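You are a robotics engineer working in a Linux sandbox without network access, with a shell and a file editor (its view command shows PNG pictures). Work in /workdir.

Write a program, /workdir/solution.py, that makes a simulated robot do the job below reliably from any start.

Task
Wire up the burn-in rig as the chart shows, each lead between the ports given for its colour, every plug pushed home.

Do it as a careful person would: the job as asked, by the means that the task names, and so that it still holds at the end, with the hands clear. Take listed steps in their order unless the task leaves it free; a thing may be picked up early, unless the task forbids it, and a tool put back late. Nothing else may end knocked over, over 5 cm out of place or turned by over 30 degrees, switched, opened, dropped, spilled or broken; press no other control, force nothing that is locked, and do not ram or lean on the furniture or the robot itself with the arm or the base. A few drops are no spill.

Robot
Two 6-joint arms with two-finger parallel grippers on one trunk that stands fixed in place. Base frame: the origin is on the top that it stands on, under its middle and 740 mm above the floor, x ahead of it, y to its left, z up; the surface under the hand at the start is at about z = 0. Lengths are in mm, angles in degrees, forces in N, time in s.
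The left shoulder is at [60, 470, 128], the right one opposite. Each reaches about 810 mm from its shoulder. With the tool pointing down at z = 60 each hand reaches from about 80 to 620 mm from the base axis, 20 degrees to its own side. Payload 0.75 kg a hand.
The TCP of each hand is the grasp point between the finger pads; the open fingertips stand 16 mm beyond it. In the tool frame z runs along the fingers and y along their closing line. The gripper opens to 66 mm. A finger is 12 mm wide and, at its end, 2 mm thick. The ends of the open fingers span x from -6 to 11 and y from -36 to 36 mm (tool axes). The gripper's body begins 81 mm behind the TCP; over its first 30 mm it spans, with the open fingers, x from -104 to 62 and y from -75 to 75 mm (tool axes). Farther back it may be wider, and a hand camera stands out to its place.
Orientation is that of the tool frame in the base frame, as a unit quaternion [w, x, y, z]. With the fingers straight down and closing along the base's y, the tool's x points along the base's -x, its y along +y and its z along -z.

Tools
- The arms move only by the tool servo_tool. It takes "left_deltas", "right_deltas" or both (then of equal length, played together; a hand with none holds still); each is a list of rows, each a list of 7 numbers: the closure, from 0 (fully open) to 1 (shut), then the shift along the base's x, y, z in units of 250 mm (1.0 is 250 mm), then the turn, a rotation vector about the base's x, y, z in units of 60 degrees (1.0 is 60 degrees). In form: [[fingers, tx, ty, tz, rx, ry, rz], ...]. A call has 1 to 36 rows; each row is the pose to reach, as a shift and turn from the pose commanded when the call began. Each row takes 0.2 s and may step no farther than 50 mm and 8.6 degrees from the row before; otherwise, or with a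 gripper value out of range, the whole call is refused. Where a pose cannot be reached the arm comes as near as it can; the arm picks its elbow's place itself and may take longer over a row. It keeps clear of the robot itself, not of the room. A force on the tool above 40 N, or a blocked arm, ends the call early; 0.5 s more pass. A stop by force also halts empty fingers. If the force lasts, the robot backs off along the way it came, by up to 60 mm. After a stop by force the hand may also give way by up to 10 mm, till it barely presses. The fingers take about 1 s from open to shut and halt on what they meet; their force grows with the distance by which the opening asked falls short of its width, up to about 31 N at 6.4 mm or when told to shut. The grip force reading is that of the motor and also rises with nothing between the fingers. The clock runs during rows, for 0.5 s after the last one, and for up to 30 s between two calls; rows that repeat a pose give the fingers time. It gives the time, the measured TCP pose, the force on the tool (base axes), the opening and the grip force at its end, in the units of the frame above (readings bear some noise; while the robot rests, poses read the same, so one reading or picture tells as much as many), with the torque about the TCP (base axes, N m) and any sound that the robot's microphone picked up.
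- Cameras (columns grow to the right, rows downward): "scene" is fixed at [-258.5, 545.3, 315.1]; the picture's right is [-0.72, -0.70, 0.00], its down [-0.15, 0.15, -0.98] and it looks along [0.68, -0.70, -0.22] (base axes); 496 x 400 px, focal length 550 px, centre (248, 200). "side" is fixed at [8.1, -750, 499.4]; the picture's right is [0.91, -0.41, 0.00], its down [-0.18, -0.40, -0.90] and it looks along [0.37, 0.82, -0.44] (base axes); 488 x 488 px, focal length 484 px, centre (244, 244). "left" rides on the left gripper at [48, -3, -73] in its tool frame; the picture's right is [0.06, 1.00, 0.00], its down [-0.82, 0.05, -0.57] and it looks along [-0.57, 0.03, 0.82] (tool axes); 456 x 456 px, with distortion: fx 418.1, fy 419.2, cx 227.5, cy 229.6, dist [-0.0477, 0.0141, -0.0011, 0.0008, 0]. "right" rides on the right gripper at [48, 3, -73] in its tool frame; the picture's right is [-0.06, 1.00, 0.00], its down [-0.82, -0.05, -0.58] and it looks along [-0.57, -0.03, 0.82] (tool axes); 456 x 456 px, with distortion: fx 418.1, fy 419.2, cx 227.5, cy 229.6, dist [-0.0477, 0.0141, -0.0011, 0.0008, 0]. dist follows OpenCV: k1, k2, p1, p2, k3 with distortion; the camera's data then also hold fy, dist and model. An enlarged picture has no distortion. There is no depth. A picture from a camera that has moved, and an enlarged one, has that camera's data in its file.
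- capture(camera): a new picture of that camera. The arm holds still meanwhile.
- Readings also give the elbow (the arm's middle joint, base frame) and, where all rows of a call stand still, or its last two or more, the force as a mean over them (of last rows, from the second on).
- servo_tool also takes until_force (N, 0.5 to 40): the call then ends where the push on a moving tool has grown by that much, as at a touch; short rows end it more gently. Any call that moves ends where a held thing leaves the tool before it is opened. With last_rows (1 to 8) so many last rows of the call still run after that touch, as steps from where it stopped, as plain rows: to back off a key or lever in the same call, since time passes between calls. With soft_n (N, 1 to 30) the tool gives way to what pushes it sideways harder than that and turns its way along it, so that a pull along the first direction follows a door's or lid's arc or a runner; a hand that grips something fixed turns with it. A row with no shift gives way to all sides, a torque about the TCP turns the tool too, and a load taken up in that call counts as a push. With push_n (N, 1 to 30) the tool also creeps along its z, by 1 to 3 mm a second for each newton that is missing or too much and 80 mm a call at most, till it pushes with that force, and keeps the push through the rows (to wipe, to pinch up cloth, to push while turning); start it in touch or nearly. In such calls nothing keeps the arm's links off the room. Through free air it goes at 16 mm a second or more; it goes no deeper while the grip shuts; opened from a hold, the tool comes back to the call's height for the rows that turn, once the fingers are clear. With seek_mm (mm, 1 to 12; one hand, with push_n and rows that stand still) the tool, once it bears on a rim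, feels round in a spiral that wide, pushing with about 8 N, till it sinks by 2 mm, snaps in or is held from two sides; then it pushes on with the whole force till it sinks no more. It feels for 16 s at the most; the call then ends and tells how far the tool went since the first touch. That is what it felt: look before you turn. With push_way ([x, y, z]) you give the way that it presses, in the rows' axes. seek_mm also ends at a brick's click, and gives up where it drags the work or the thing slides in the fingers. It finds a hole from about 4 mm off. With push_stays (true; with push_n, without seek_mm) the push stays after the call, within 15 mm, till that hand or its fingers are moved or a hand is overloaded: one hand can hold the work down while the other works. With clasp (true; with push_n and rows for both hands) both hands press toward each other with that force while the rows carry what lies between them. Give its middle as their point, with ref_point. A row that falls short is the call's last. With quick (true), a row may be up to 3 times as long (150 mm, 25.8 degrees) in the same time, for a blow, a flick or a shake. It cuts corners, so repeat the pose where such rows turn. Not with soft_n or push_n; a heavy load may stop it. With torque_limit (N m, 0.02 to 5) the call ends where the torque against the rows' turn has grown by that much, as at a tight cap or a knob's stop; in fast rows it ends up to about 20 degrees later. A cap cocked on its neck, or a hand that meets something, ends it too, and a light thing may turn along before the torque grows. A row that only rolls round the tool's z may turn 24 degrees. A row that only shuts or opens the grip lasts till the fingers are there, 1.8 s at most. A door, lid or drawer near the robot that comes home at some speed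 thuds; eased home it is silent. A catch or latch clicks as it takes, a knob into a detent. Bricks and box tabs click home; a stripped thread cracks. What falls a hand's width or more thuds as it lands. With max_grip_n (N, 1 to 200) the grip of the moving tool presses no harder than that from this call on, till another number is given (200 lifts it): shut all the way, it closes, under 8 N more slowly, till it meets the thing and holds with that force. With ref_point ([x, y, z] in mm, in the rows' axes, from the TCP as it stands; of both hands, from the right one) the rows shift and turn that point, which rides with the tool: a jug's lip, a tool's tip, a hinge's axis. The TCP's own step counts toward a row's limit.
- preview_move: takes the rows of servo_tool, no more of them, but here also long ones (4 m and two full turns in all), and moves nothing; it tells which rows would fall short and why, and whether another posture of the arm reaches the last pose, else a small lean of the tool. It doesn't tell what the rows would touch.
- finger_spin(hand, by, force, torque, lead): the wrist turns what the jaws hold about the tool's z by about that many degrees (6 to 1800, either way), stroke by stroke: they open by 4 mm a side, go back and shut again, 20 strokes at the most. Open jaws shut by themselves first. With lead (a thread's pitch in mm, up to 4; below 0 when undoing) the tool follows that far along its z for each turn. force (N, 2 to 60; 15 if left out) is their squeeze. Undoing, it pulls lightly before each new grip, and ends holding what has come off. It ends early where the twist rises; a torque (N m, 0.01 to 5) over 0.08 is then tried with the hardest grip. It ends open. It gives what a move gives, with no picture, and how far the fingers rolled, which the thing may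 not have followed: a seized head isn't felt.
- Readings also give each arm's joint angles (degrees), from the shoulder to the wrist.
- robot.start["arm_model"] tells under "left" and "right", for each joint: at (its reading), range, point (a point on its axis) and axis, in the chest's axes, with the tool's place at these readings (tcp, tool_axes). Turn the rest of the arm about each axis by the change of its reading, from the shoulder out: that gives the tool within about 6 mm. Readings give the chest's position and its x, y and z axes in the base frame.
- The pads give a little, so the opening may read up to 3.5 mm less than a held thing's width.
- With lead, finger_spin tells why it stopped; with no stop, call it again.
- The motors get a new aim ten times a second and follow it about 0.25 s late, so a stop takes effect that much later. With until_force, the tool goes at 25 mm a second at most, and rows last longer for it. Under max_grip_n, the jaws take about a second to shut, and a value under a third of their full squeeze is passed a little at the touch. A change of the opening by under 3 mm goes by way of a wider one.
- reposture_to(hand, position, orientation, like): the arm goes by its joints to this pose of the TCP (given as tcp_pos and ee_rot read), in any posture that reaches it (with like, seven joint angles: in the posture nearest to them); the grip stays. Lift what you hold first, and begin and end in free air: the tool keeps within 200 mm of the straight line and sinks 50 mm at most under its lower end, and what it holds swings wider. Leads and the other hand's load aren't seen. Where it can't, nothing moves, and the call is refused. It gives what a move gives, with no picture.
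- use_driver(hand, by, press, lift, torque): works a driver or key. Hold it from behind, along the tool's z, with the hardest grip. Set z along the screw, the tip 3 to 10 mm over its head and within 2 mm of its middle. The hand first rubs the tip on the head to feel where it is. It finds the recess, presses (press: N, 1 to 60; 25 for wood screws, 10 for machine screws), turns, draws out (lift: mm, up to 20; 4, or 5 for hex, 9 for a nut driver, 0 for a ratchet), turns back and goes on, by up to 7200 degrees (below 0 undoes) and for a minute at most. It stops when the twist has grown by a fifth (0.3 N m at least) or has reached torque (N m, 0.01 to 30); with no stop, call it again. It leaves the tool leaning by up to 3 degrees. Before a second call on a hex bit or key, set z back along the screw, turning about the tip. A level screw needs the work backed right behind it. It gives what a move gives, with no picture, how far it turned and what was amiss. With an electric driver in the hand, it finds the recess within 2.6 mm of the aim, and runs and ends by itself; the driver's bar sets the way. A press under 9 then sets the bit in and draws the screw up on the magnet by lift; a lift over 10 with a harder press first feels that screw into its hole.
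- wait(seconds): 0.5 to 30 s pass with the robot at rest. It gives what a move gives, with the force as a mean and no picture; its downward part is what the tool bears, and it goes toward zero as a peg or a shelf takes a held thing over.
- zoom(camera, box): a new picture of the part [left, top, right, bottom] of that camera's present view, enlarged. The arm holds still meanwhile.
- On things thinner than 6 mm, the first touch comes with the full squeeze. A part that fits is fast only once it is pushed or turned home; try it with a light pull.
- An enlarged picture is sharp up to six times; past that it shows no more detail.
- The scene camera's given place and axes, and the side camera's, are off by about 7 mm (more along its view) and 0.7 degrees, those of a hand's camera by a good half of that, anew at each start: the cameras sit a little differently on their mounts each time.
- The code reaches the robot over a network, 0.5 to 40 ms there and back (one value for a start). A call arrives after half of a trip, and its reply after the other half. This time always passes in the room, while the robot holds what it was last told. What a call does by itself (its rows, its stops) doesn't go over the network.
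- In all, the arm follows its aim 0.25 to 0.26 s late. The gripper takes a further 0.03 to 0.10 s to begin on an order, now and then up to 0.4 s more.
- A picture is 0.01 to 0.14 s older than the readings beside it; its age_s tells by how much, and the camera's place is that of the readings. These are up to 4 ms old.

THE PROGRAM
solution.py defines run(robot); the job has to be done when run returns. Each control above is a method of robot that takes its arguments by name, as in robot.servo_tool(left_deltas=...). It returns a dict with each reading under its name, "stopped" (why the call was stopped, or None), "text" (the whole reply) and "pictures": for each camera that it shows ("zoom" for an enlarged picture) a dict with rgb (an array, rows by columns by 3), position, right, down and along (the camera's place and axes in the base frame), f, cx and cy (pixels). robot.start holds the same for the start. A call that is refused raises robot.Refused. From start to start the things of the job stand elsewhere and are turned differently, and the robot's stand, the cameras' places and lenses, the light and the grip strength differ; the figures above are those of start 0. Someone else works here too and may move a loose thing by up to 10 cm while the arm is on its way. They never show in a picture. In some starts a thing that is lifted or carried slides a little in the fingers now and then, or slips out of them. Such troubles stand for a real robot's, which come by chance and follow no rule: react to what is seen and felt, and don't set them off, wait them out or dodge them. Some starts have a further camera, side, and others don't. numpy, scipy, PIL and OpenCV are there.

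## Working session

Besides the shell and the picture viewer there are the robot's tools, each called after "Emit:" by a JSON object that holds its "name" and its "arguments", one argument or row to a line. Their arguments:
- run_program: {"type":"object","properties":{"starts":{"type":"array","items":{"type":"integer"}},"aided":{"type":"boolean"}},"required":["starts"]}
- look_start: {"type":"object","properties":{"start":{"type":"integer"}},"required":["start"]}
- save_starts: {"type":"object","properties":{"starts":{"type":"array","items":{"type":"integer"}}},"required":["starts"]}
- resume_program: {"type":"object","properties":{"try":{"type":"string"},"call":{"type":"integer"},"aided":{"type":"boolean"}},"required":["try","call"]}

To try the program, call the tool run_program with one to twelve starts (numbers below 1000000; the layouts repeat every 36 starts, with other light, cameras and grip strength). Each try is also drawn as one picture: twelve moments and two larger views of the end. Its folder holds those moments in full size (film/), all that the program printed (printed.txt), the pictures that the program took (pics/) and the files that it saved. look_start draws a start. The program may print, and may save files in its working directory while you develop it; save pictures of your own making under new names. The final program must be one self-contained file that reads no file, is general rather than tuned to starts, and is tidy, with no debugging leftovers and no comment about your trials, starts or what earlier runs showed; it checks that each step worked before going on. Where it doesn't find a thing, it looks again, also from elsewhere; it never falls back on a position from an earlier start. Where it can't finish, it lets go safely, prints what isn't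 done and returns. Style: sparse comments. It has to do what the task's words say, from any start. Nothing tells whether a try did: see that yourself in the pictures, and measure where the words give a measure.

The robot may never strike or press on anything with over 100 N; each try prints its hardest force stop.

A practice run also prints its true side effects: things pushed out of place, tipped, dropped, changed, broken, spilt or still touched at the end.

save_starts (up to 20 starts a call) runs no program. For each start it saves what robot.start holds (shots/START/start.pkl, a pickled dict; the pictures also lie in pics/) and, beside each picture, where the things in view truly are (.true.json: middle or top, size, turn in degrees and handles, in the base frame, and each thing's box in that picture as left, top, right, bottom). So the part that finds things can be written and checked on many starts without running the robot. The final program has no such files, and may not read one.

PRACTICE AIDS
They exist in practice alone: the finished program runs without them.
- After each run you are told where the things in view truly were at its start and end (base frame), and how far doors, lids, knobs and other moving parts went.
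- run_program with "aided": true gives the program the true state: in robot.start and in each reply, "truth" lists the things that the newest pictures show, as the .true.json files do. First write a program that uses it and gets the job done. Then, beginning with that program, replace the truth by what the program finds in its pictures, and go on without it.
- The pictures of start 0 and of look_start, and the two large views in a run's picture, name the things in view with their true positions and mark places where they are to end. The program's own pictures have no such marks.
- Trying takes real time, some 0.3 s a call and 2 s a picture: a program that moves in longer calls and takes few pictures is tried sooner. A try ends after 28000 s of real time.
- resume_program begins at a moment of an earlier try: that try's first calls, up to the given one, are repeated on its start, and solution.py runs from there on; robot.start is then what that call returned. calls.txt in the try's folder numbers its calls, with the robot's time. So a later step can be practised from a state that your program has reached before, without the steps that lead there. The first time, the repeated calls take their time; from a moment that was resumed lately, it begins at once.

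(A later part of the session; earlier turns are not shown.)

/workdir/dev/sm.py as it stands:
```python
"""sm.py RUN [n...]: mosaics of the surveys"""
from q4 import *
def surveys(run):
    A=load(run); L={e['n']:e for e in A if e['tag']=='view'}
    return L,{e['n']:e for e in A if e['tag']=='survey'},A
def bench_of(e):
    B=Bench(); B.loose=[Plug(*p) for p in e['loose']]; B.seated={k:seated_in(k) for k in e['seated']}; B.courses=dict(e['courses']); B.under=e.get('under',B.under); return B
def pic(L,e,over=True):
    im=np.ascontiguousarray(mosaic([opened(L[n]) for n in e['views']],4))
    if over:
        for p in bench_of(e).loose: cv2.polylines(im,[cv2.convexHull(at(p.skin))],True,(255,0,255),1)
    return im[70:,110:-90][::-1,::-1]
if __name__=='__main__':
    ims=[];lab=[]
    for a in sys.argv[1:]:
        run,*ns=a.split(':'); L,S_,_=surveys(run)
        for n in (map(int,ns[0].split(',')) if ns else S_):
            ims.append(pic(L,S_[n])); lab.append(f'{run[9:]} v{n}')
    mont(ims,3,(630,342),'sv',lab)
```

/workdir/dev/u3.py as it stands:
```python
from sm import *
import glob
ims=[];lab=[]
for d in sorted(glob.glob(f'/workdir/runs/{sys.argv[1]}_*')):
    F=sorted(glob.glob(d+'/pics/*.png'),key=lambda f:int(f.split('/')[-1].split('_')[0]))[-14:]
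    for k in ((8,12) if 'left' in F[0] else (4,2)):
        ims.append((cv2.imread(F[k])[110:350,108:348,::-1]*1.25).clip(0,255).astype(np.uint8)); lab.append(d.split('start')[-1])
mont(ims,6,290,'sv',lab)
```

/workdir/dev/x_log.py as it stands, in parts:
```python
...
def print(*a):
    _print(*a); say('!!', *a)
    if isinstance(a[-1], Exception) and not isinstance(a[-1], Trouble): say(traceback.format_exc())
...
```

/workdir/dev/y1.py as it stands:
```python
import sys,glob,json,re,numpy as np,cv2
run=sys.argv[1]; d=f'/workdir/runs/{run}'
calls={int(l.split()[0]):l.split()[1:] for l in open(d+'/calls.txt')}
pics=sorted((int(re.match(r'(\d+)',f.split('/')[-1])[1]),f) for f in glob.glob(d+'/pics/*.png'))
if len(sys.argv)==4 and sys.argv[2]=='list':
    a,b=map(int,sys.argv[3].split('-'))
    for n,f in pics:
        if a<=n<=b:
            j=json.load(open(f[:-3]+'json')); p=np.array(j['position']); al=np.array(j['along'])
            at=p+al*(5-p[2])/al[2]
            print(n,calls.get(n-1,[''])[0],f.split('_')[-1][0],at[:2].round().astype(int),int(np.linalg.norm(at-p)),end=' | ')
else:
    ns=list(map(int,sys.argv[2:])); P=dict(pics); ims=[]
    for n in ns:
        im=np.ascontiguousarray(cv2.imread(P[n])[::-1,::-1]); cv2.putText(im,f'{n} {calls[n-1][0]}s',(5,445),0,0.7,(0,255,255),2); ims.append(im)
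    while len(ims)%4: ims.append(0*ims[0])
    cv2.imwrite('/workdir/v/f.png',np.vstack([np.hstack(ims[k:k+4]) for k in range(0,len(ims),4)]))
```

View /workdir/v/f.png

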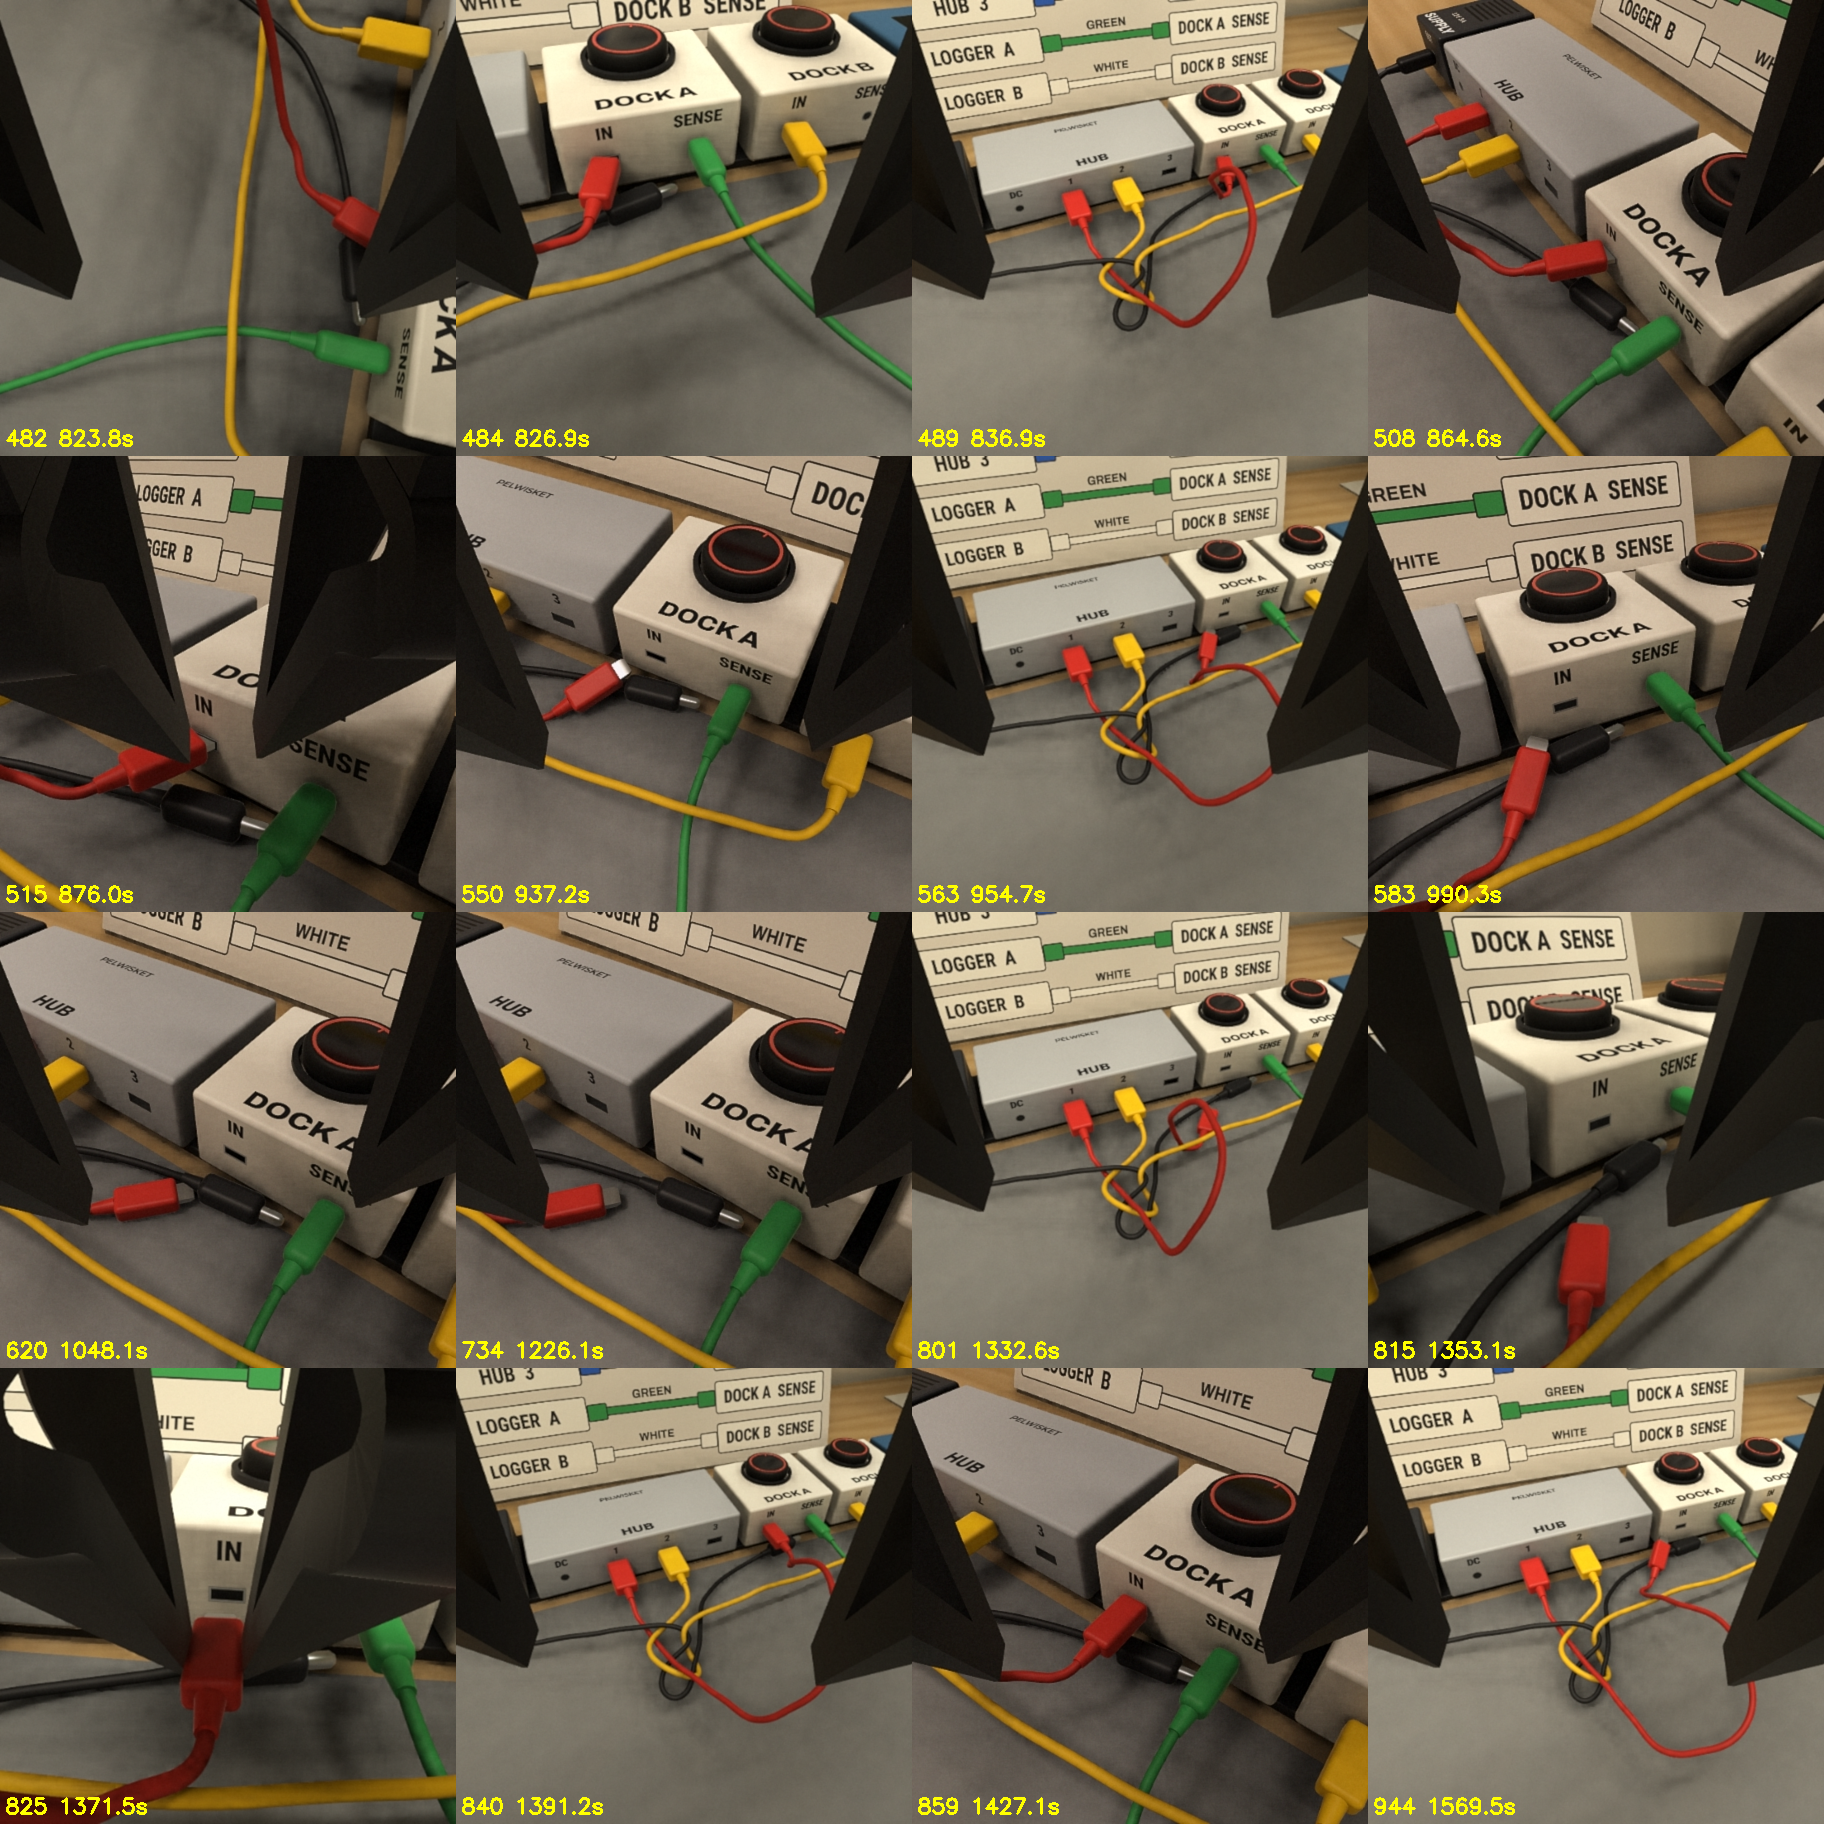

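```bash
cd /workdir && python3 dev/y1.py 037_start123721 list 60-1290 | tr '|' '\n' | awk '{d=$NF; if (d<250) printf "%s|", $0}' | cut -c1-6000; cd dev; python3 u3.py 037
```

```text
63 113.3 l [382   2] 196 | 66 118.1 l [370  25] 185 | 68 120.4 l [376  36] 202 | 71 126.0 l [394  45] 159 | 111 193.9 r [ 405 -143] 183 | 113 196.0 r [ 412 -161] 218 | 115 199.5 r [ 434 -121] 198 | 118 203.7 r [ 478 -101] 193 | 155 268.6 l [450  36] 196 | 157 271.0 l [437  61] 185 | 159 279.7 l [441  69] 200 | 162 282.3 l [464  86] 167 | 173 301.7 l [491  73] 160 | 188 321.6 r [ 392 -203] 181 | 190 323.8 r [ 387 -220] 213 | 193 328.5 r [ 429 -203] 199 | 195 332.0 r [ 501 -175] 198 | 204 343.6 r [501 -64] 166 | 245 414.9 r [ 387 -101] 182 | 247 417.2 r [ 394 -116] 215 | 249 419.7 r [419 -75] 199 | 251 431.0 r [442 -90] 172 | 289 492.1 r [ 393 -205] 180 | 291 497.2 r [ 385 -219] 212 | 293 498.9 r [ 429 -205] 199 | 295 501.4 r [ 458 -238] 193 | 304 511.7 r [497 -13] 166 | 315 526.6 r [ 347 -244] 182 | 317 528.9 r [ 339 -259] 212 | 320 543.3 r [ 385 -245] 201 | 322 545.9 r [ 387 -283] 192 | 330 558.4 r [ 499 -253] 160 | 361 607.7 l [374 102] 182 | 363 610.3 l [393  85] 215 | 365 613.8 l [392 128] 194 | 367 618.9 l [439 118] 184 | 403 681.5 l [391 145] 181 | 405 683.5 l [414 135] 214 | 407 688.0 l [399 175] 192 | 409 689.7 l [433 198] 176 | 417 700.6 l [488  31] 156 | 430 718.0 r [417  19] 207 | 432 720.4 r [422 -30] 219 | 434 722.9 r [394 -30] 182 | 436 733.2 r [409 -30] 177 | 438 735.8 r [448 -25] 220 | 440 739.3 r [439  21] 197 | 443 744.7 r [494   6] 202 | 452 757.1 r [ 507 -157] 169 | 482 805.1 l [362  43] 185 | 484 806.8 l [381  36] 211 | 486 809.8 l [368  73] 193 | 488 812.7 l [409  96] 181 | 497 824.2 l [487 176] 155 | 509 839.6 l [377  20] 201 | 511 841.8 l [370  12] 184 | 513 843.9 l [371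 -16] 195 | 515 853.0 l [398  46] 202 | 517 856.5 l [390  38] 183 | 519 859.2 l [392  11] 195 | 522 866.8 l [439 -16] 195 | 530 879.2 l [490 115] 158 | 563 933.2 r [432  -1] 206 | 565 935.9 r [440 -51] 221 | 567 937.6 r [418 -45] 181 | 569 941.9 r [460 -47] 181 | 606 995.8 r [ 400 -140] 181 | 608 1000.3 r [ 400 -159] 216 | 610 1002.6 r [ 437 -130] 200 | 613 1006.2 r [ 485 -130] 197 | 621 1017.9 r [ 497 -295] 167 | 633 1038.3 r [421 -82] 182 | 635 1043.8 r [438 -84] 216 | 637 1046.6 r [433 -40] 203 | 639 1049.1 r [ 411 -117] 210 | 641 1051.1 r [439 -91] 181 | 643 1053.4 r [467 -98] 229 | 646 1058.7 r [ 494 -120] 200 | 680 1112.4 r [456 -44] 209 | 683 1115.7 r [469 -96] 229 | 685 1120.1 r [442 -89] 186 | 687 1121.8 r [ 506 -107] 211 | 717 1170.4 r [456 -45] 208 | 720 1176.4 r [469 -95] 229 | 722 1178.5 r [442 -89] 186 | 724 1180.8 r [462 -98] 162 | 740 1205.6 r [ 505 -108] 180 | 749 1225.0 r [ 482 -265] 202 | 751 1230.2 r [ 511 -290] 234 | 753 1231.5 r [ 483 -148] 201 | 755 1234.1 r [ 507 -173] 231 | 757 1236.4 r [485 -55] 208 | 760 1240.1 r [502 -79] 226 | 763 1244.5 l [468  73] 201 | 765 1247.1 l [483  97] 209 | 767 1249.4 l [474 -14] 211 | 769 1251.6 l [480  13] 205 | 771 1254.2 l [466 153] 198 | 773 1256.5 l [485 179] 213 | 794 1292.7 r [ 420 -131] 182 | 796 1297.4 r [ 426 -149] 219 | 799 1299.7 r [ 453 -107] 202 | 801 1303.6 r [467 -99] 195 | 803 1305.8 r [ 485 -117] 230 | 805 1307.7 r [503 -58] 221 | 807 1312.2 r [563 -45] 232 | 815 1322.0 r [477 -65] 140 | 847 1372.8 r [465 -74] 231 | 849 1376.4 r [435 -86] 185 | 851 1378.6 r [ 427 -123] 206 | 853 1380.6 r [ 473 -129] 196 | 885 1437.5 r [ 398 -104] 185 | 887 1439.7 r [ 410 -127] 225 | 889 1441.7 r [435 -80] 206 | 891 1444.0 r [439 -96] 158 | 922 1497.0 r [384 -90] 183 | 924 1499.3 r [ 396 -112] 224 | 926 1501.3 r [422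 -66] 205 | 929 1506.6 r [ 447 -176] 246 | 960 1555.7 r [443 -71] 227 | 962 1559.2 r [417 -85] 185 | 964 1561.4 r [ 408 -119] 204 | 966 1563.4 r [ 423 -117] 156 | 998 1617.9 r [433 -54] 227 | 1000 1620.1 r [408 -64] 185 | 1002 1622.1 r [ 397 -101] 203 | 1004 1627.3 r [416 -94] 157 | 1038 1681.0 r [420 -44] 231 | 1040 1683.3 r [392 -58] 187 | 1042 1686.3 r [383 -93] 205 | 1044 1688.5 r [420  25] 219 | 1074 1736.1 r [424 -46] 231 | 1076 1741.2 r [394 -61] 185 | 1078 1743.8 r [386 -97] 205 | 1080 1747.3 r [403 -93] 158 | 1112 1794.1 r [ 405 -372] 179 | 1114 1796.3 r [ 428 -386] 227 | 1116 1798.3 r [ 432 -338] 206 | 1118 1800.6 r [ 473 -327] 195 | 1126 1810.4 r [ 496 -200] 168 | 1137 1832.9 r [ 377 -436] 183 | 1140 1836.3 r [ 377 -449] 210 | 1142 1842.2 r [ 423 -439] 206 | 1144 1844.5 r [ 386 -411] 181 | 1146 1846.3 r [ 382 -425] 215 | 1148 1849.8 r [ 431 -413] 207 | 1150 1852.1 r [ 471 -422] 192 | 1158 1862.2 r [ 492 -336] 162 | 1191 1918.6 r [409 -38] 227 | 1193 1922.2 r [384 -51] 185 | 1195 1924.8 r [376 -86] 203 | 1197 1928.4 r [404 -98] 173 | 1232 1979.3 r [479 -97] 200 | 1234 1985.2 r [ 504 -122] 228 | 1256 2018.7 r [ 383 -110] 194 | 1258 2021.9 r [ 397 -142] 240 | 1260 2025.0 r [426 -84] 219 | 1263 2031.4 r [483 -74] 235 | 1271 2045.3 r [ 493 -106] 164 | 1282 2064.2 r [ 483 -265] 202 | 1284 2067.3 r [ 509 -289] 233 | 1286 2070.0 r [ 482 -328] 201 | 1288  r [ 511 -354] 235 | 1290  r [ 482 -169] 202 | |
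```

View /workdir/v/sv.png

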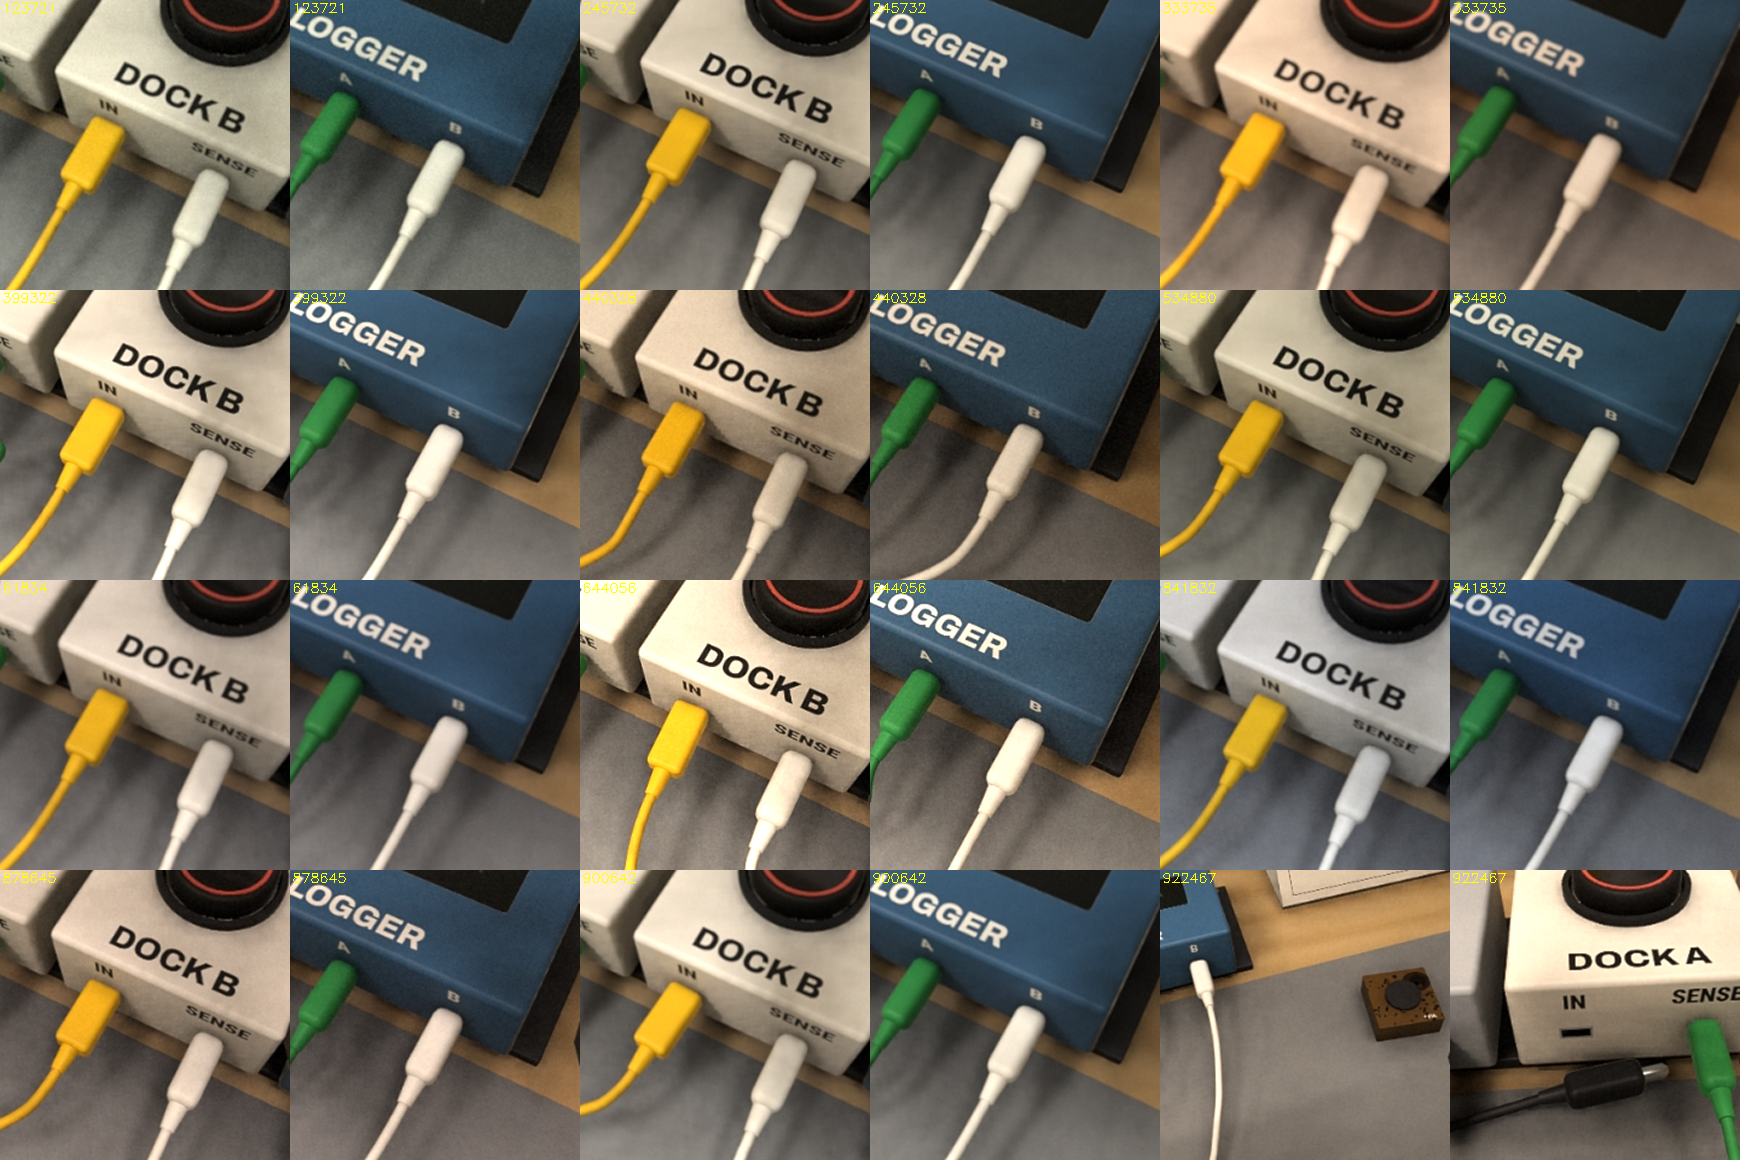

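```bash
cd /workdir && python3 dev/y1.py 037_start123721 641 685 722 740 801 815 849 885 922 962 966 1000 1040 1076 1193 1256
```

```text
(no output)
```

View /workdir/v/f.png

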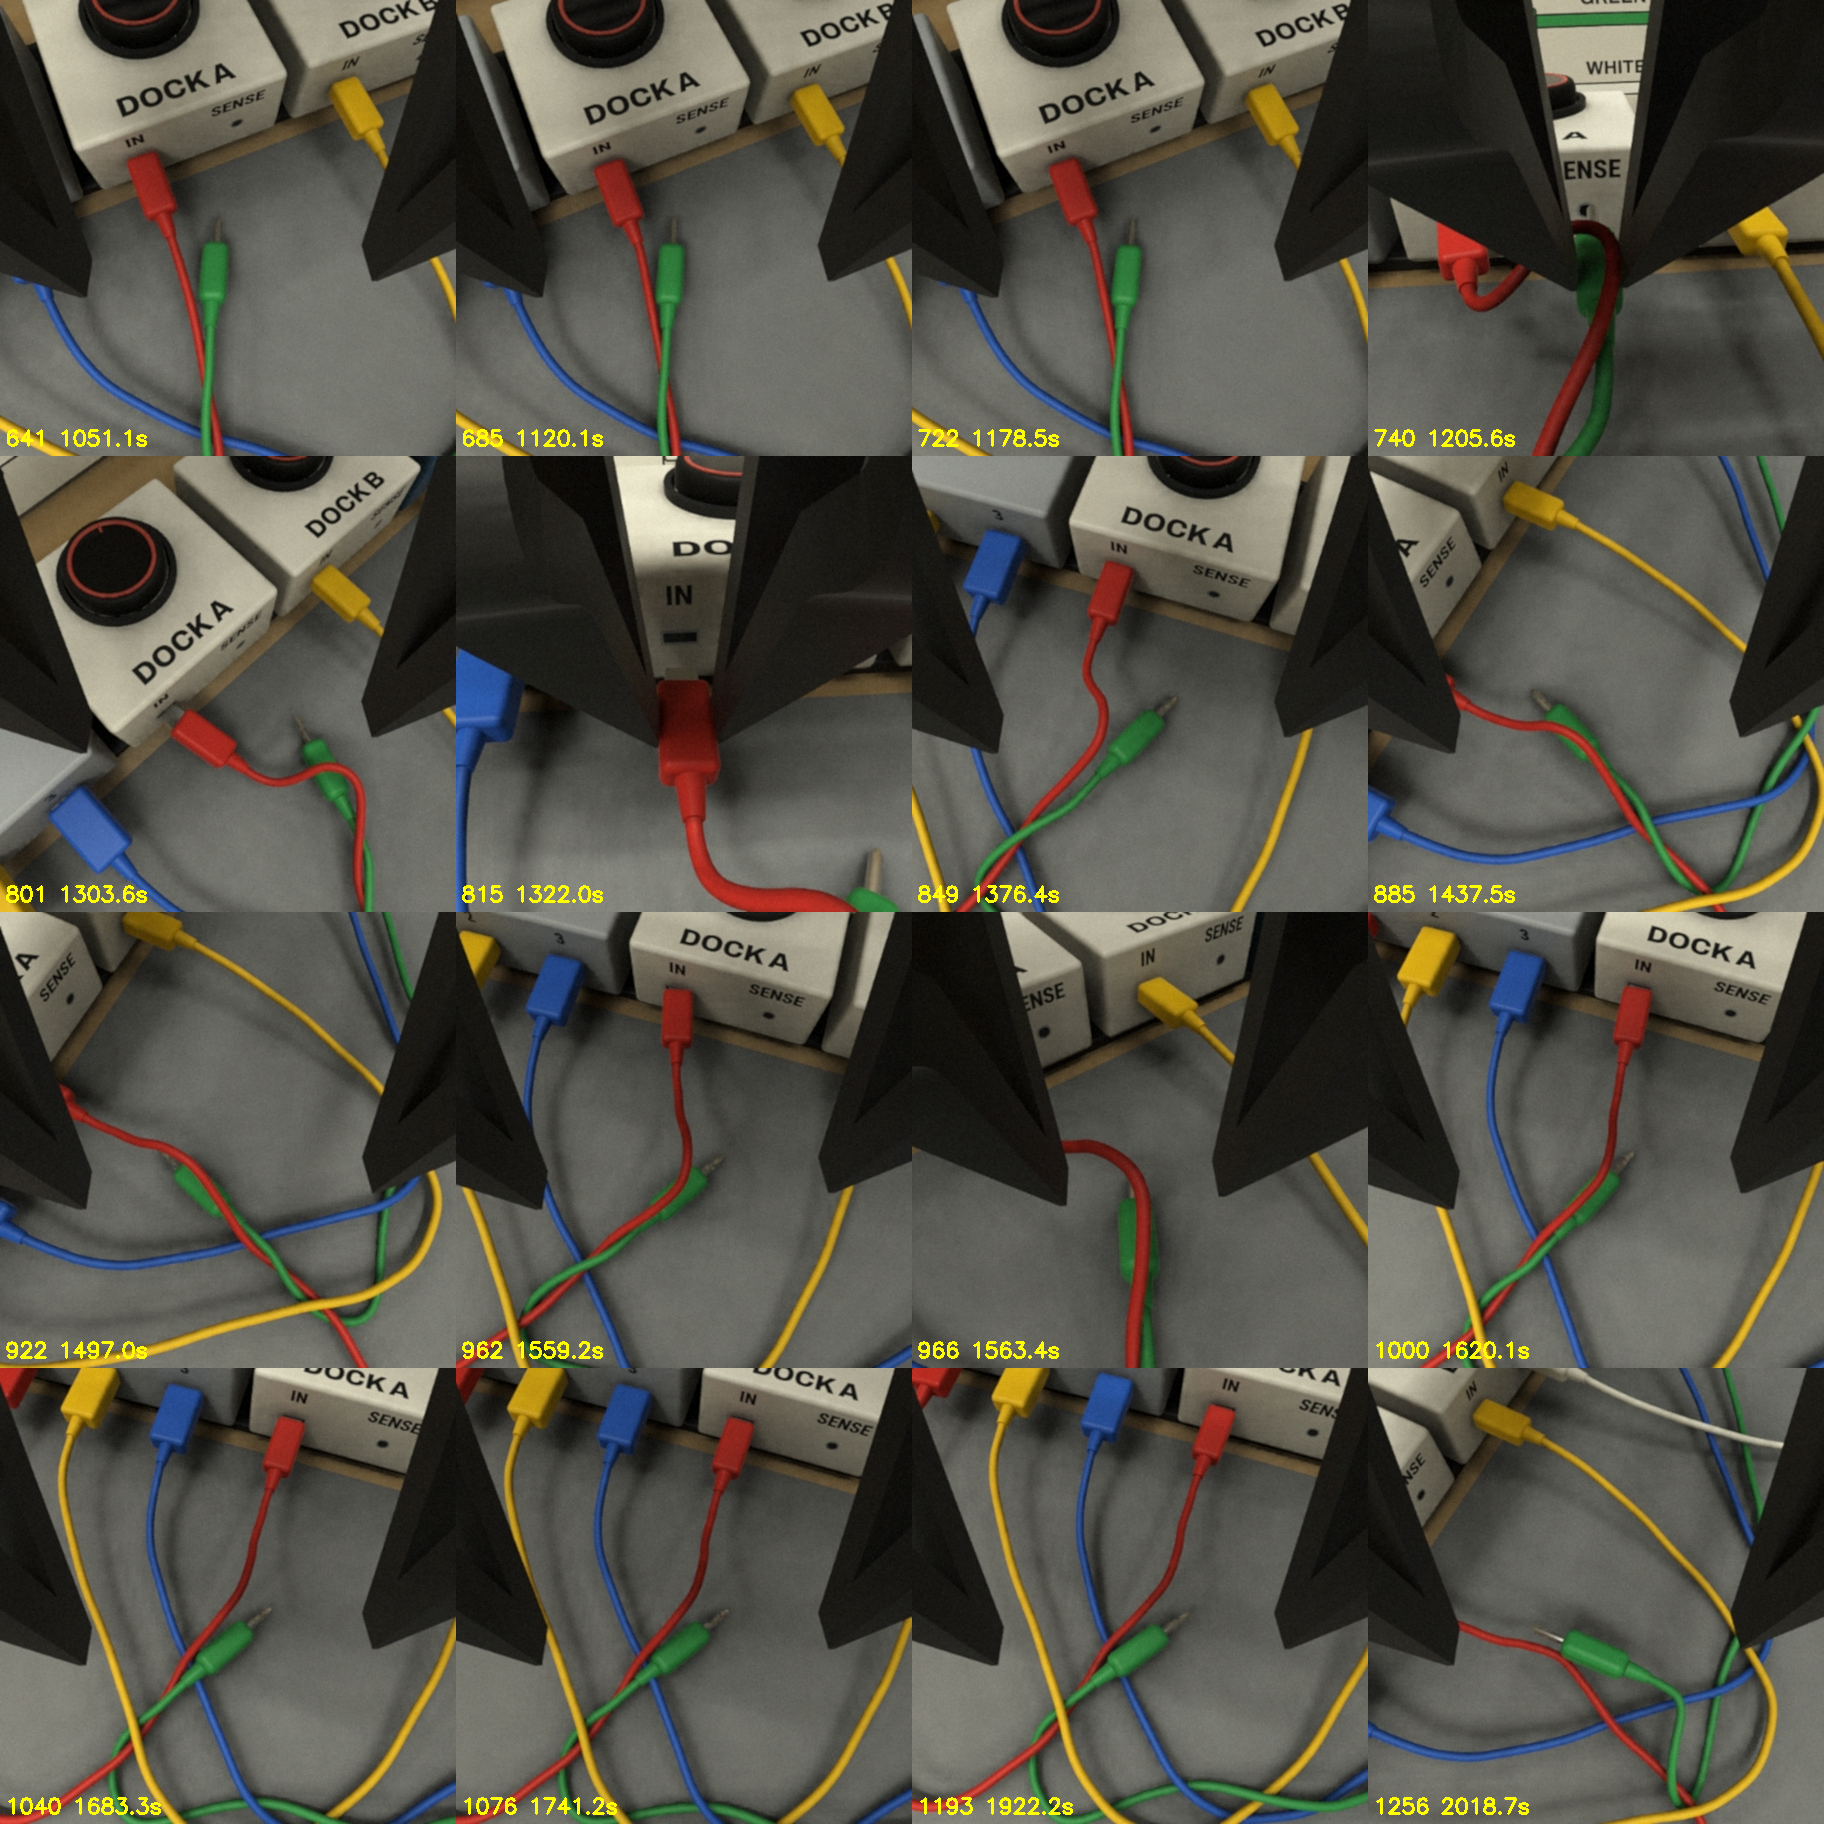

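```bash
cd /workdir && python3 - <<'E'
import glob,re
d='runs/037_start922467'
calls=[l.split() for l in open(d+'/calls.txt')]
caps=[c for c in calls if c[-1]=='capture']
pics=sorted({int(re.match(r'(\d+)',f.split('/')[-1])[1]) for f in glob.glob(d+'/pics/*.png')})[1:]
print(len(caps),len(pics))
for c,p in zip(caps,pics):
    if 455<p<535 or 820<p<850: print(p,c)
E
grep -h -A3 "pick.*gap 2.2" runs/0[2-3]*/say.txt | cut -c1-140 | head -40
```

```text
809 809
456 ['410', '700.0', 's', 'capture']
458 ['412', '704.1', 's', 'capture']
461 ['414', '714.7', 's', 'capture']
472 ['425', '730.5', 's', 'capture']
482 ['435', '746.0', 's', 'capture']
484 ['437', '751.5', 's', 'capture']
487 ['439', '754.8', 's', 'capture']
489 ['441', '759.3', 's', 'capture']
491 ['443', '761.5', 's', 'capture']
493 ['445', '763.9', 's', 'capture']
495 ['447', '766.4', 's', 'capture']
498 ['450', '771.7', 's', 'capture']
500 ['452', '773.8', 's', 'capture']
502 ['454', '777.3', 's', 'capture']
504 ['456', '779.6', 's', 'capture']
506 ['458', '781.6', 's', 'capture']
508 ['460', '792.2', 's', 'capture']
511 ['462', '795.2', 's', 'capture']
513 ['464', '797.7', 's', 'capture']
515 ['466', '804.2', 's', 'capture']
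530 ['481', '823.8', 's', 'capture']
532 ['483', '826.9', 's', 'capture']
534 ['485', '830.3', 's', 'capture']
825 ['767', '1283.3', 's', 'capture']
840 ['782', '1303.8', 's', 'capture']
842 ['784', '1306.0', 's', 'capture']
844 ['786', '1308.3', 's', 'capture']
846 ['788', '1310.9', 's', 'capture']
849 ['791', '1316.2', 's', 'capture']
[854s v159]   pick tilt 25 yaw -80 low 9.8 gap 2.2 run 0 back 0 cost 2.2 harm 0.0 BOOT
[857s v159]   down [-46.7 164.2  28. ] [ 0.  -0.   0.2 -0.1  0.1  0.1] [-3.8  2.6  0.5]
[857s v159]   NUDGE
[858s v159]   grip 2.2 3.2 0.1 low 10.0
--
[915s v172]   pick tilt 15 yaw -80 low 10.0 gap 2.2 run 0 back 0 cost 2.8 harm 0.0 BOOT
[918s v172]   down [-54.  156.6  27.7] [ 0.1  0.3  0.  -0.2  0.2  0.2] [-2.3  1.9  0.6]
[918s v172]   NUDGE
[918s v172]   grip 2.2 1.3 0.0 low 9.9
--
[466s v94]   pick tilt 25 yaw -60 low 9.2 gap 2.2 run 0 back 0 cost 2.2 harm 0.0 BOOT
[469s v94]   down [-149.7   55.8   27.4] [-1.5 -0.1 -0.1 -0.3 -0.1  0.2] [-0.4 -1.1  3.3]
[469s v94]   NUDGE
[470s v94]   grip 2.2 2.3 0.2 low 9.3
--
[647s v129]   pick tilt 25 yaw -80 low 9.3 gap 2.2 run 0 back 0 cost 2.2 harm 0.0 BOOT
[649s v129]   down [-160.8   43.6   27.5] [-0.9  1.1 -0.   0.2  0.  -0.1] [1.3 7.  2.4]
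[649s v129]   NUDGE
[650s v129]   grip 2.2 2.3 0.2 low 9.3
--
[836s v164]   pick tilt 15 yaw 40 low 11.1 gap 2.2 run 0 back 0 cost 2.5 harm 0.2 BOOT
[838s v164]   down [-81.1  92.9  28.9] [-0.4 -0.2  0.2 -0.1 -0.   0.1] [ 0.7 -2.4  4.3]
[838s v164]   NUDGE
[839s v164]   grip 2.2 1.9 0.0 low 11.3
--
[746s v142]   pick tilt 25 yaw 0 low 10.1 gap 2.2 run 0 back 0 cost 2.2 harm 0.0 BOOT
[753s v142]   down [-43.9  87.1  28.2] [-1.6  0.4  2.4  0.2 -0.2  0.2] [-2.8 -2.4 -0.2]
[753s v142]   NUDGE
[754s v142]   grip 2.2 1.2 0.0 low 12.5
--
[808s v155]   pick tilt 25 yaw 40 low 10.4 gap 2.2 run 0 back 0 cost 2.2 harm 0.0 BOOT
[812s v155]   down [-48.7  84.9  28.5] [ 1.4  0.3  2.3  0.1 -0.1  0.2] [-1.9 -2.3  0.2]
[812s v155]   NUDGE
[813s v155]   grip 2.2 2.0 0.1 low 12.7
--
[782s v150]   pick tilt 25 yaw -80 low 9.5 gap 2.2 run 0 back 0 cost 2.9 harm 0.2 BOOT
[786s v150]   down [-139.5  265.1   27.7] [-0.3 -0.6  0.2  0.  -0.1 -0.2] [-2.6  4.   5.3]
[786s v150]   NUDGE
[787s v150]   grip 2.2 1.6 0.1 low 9.8
--
```

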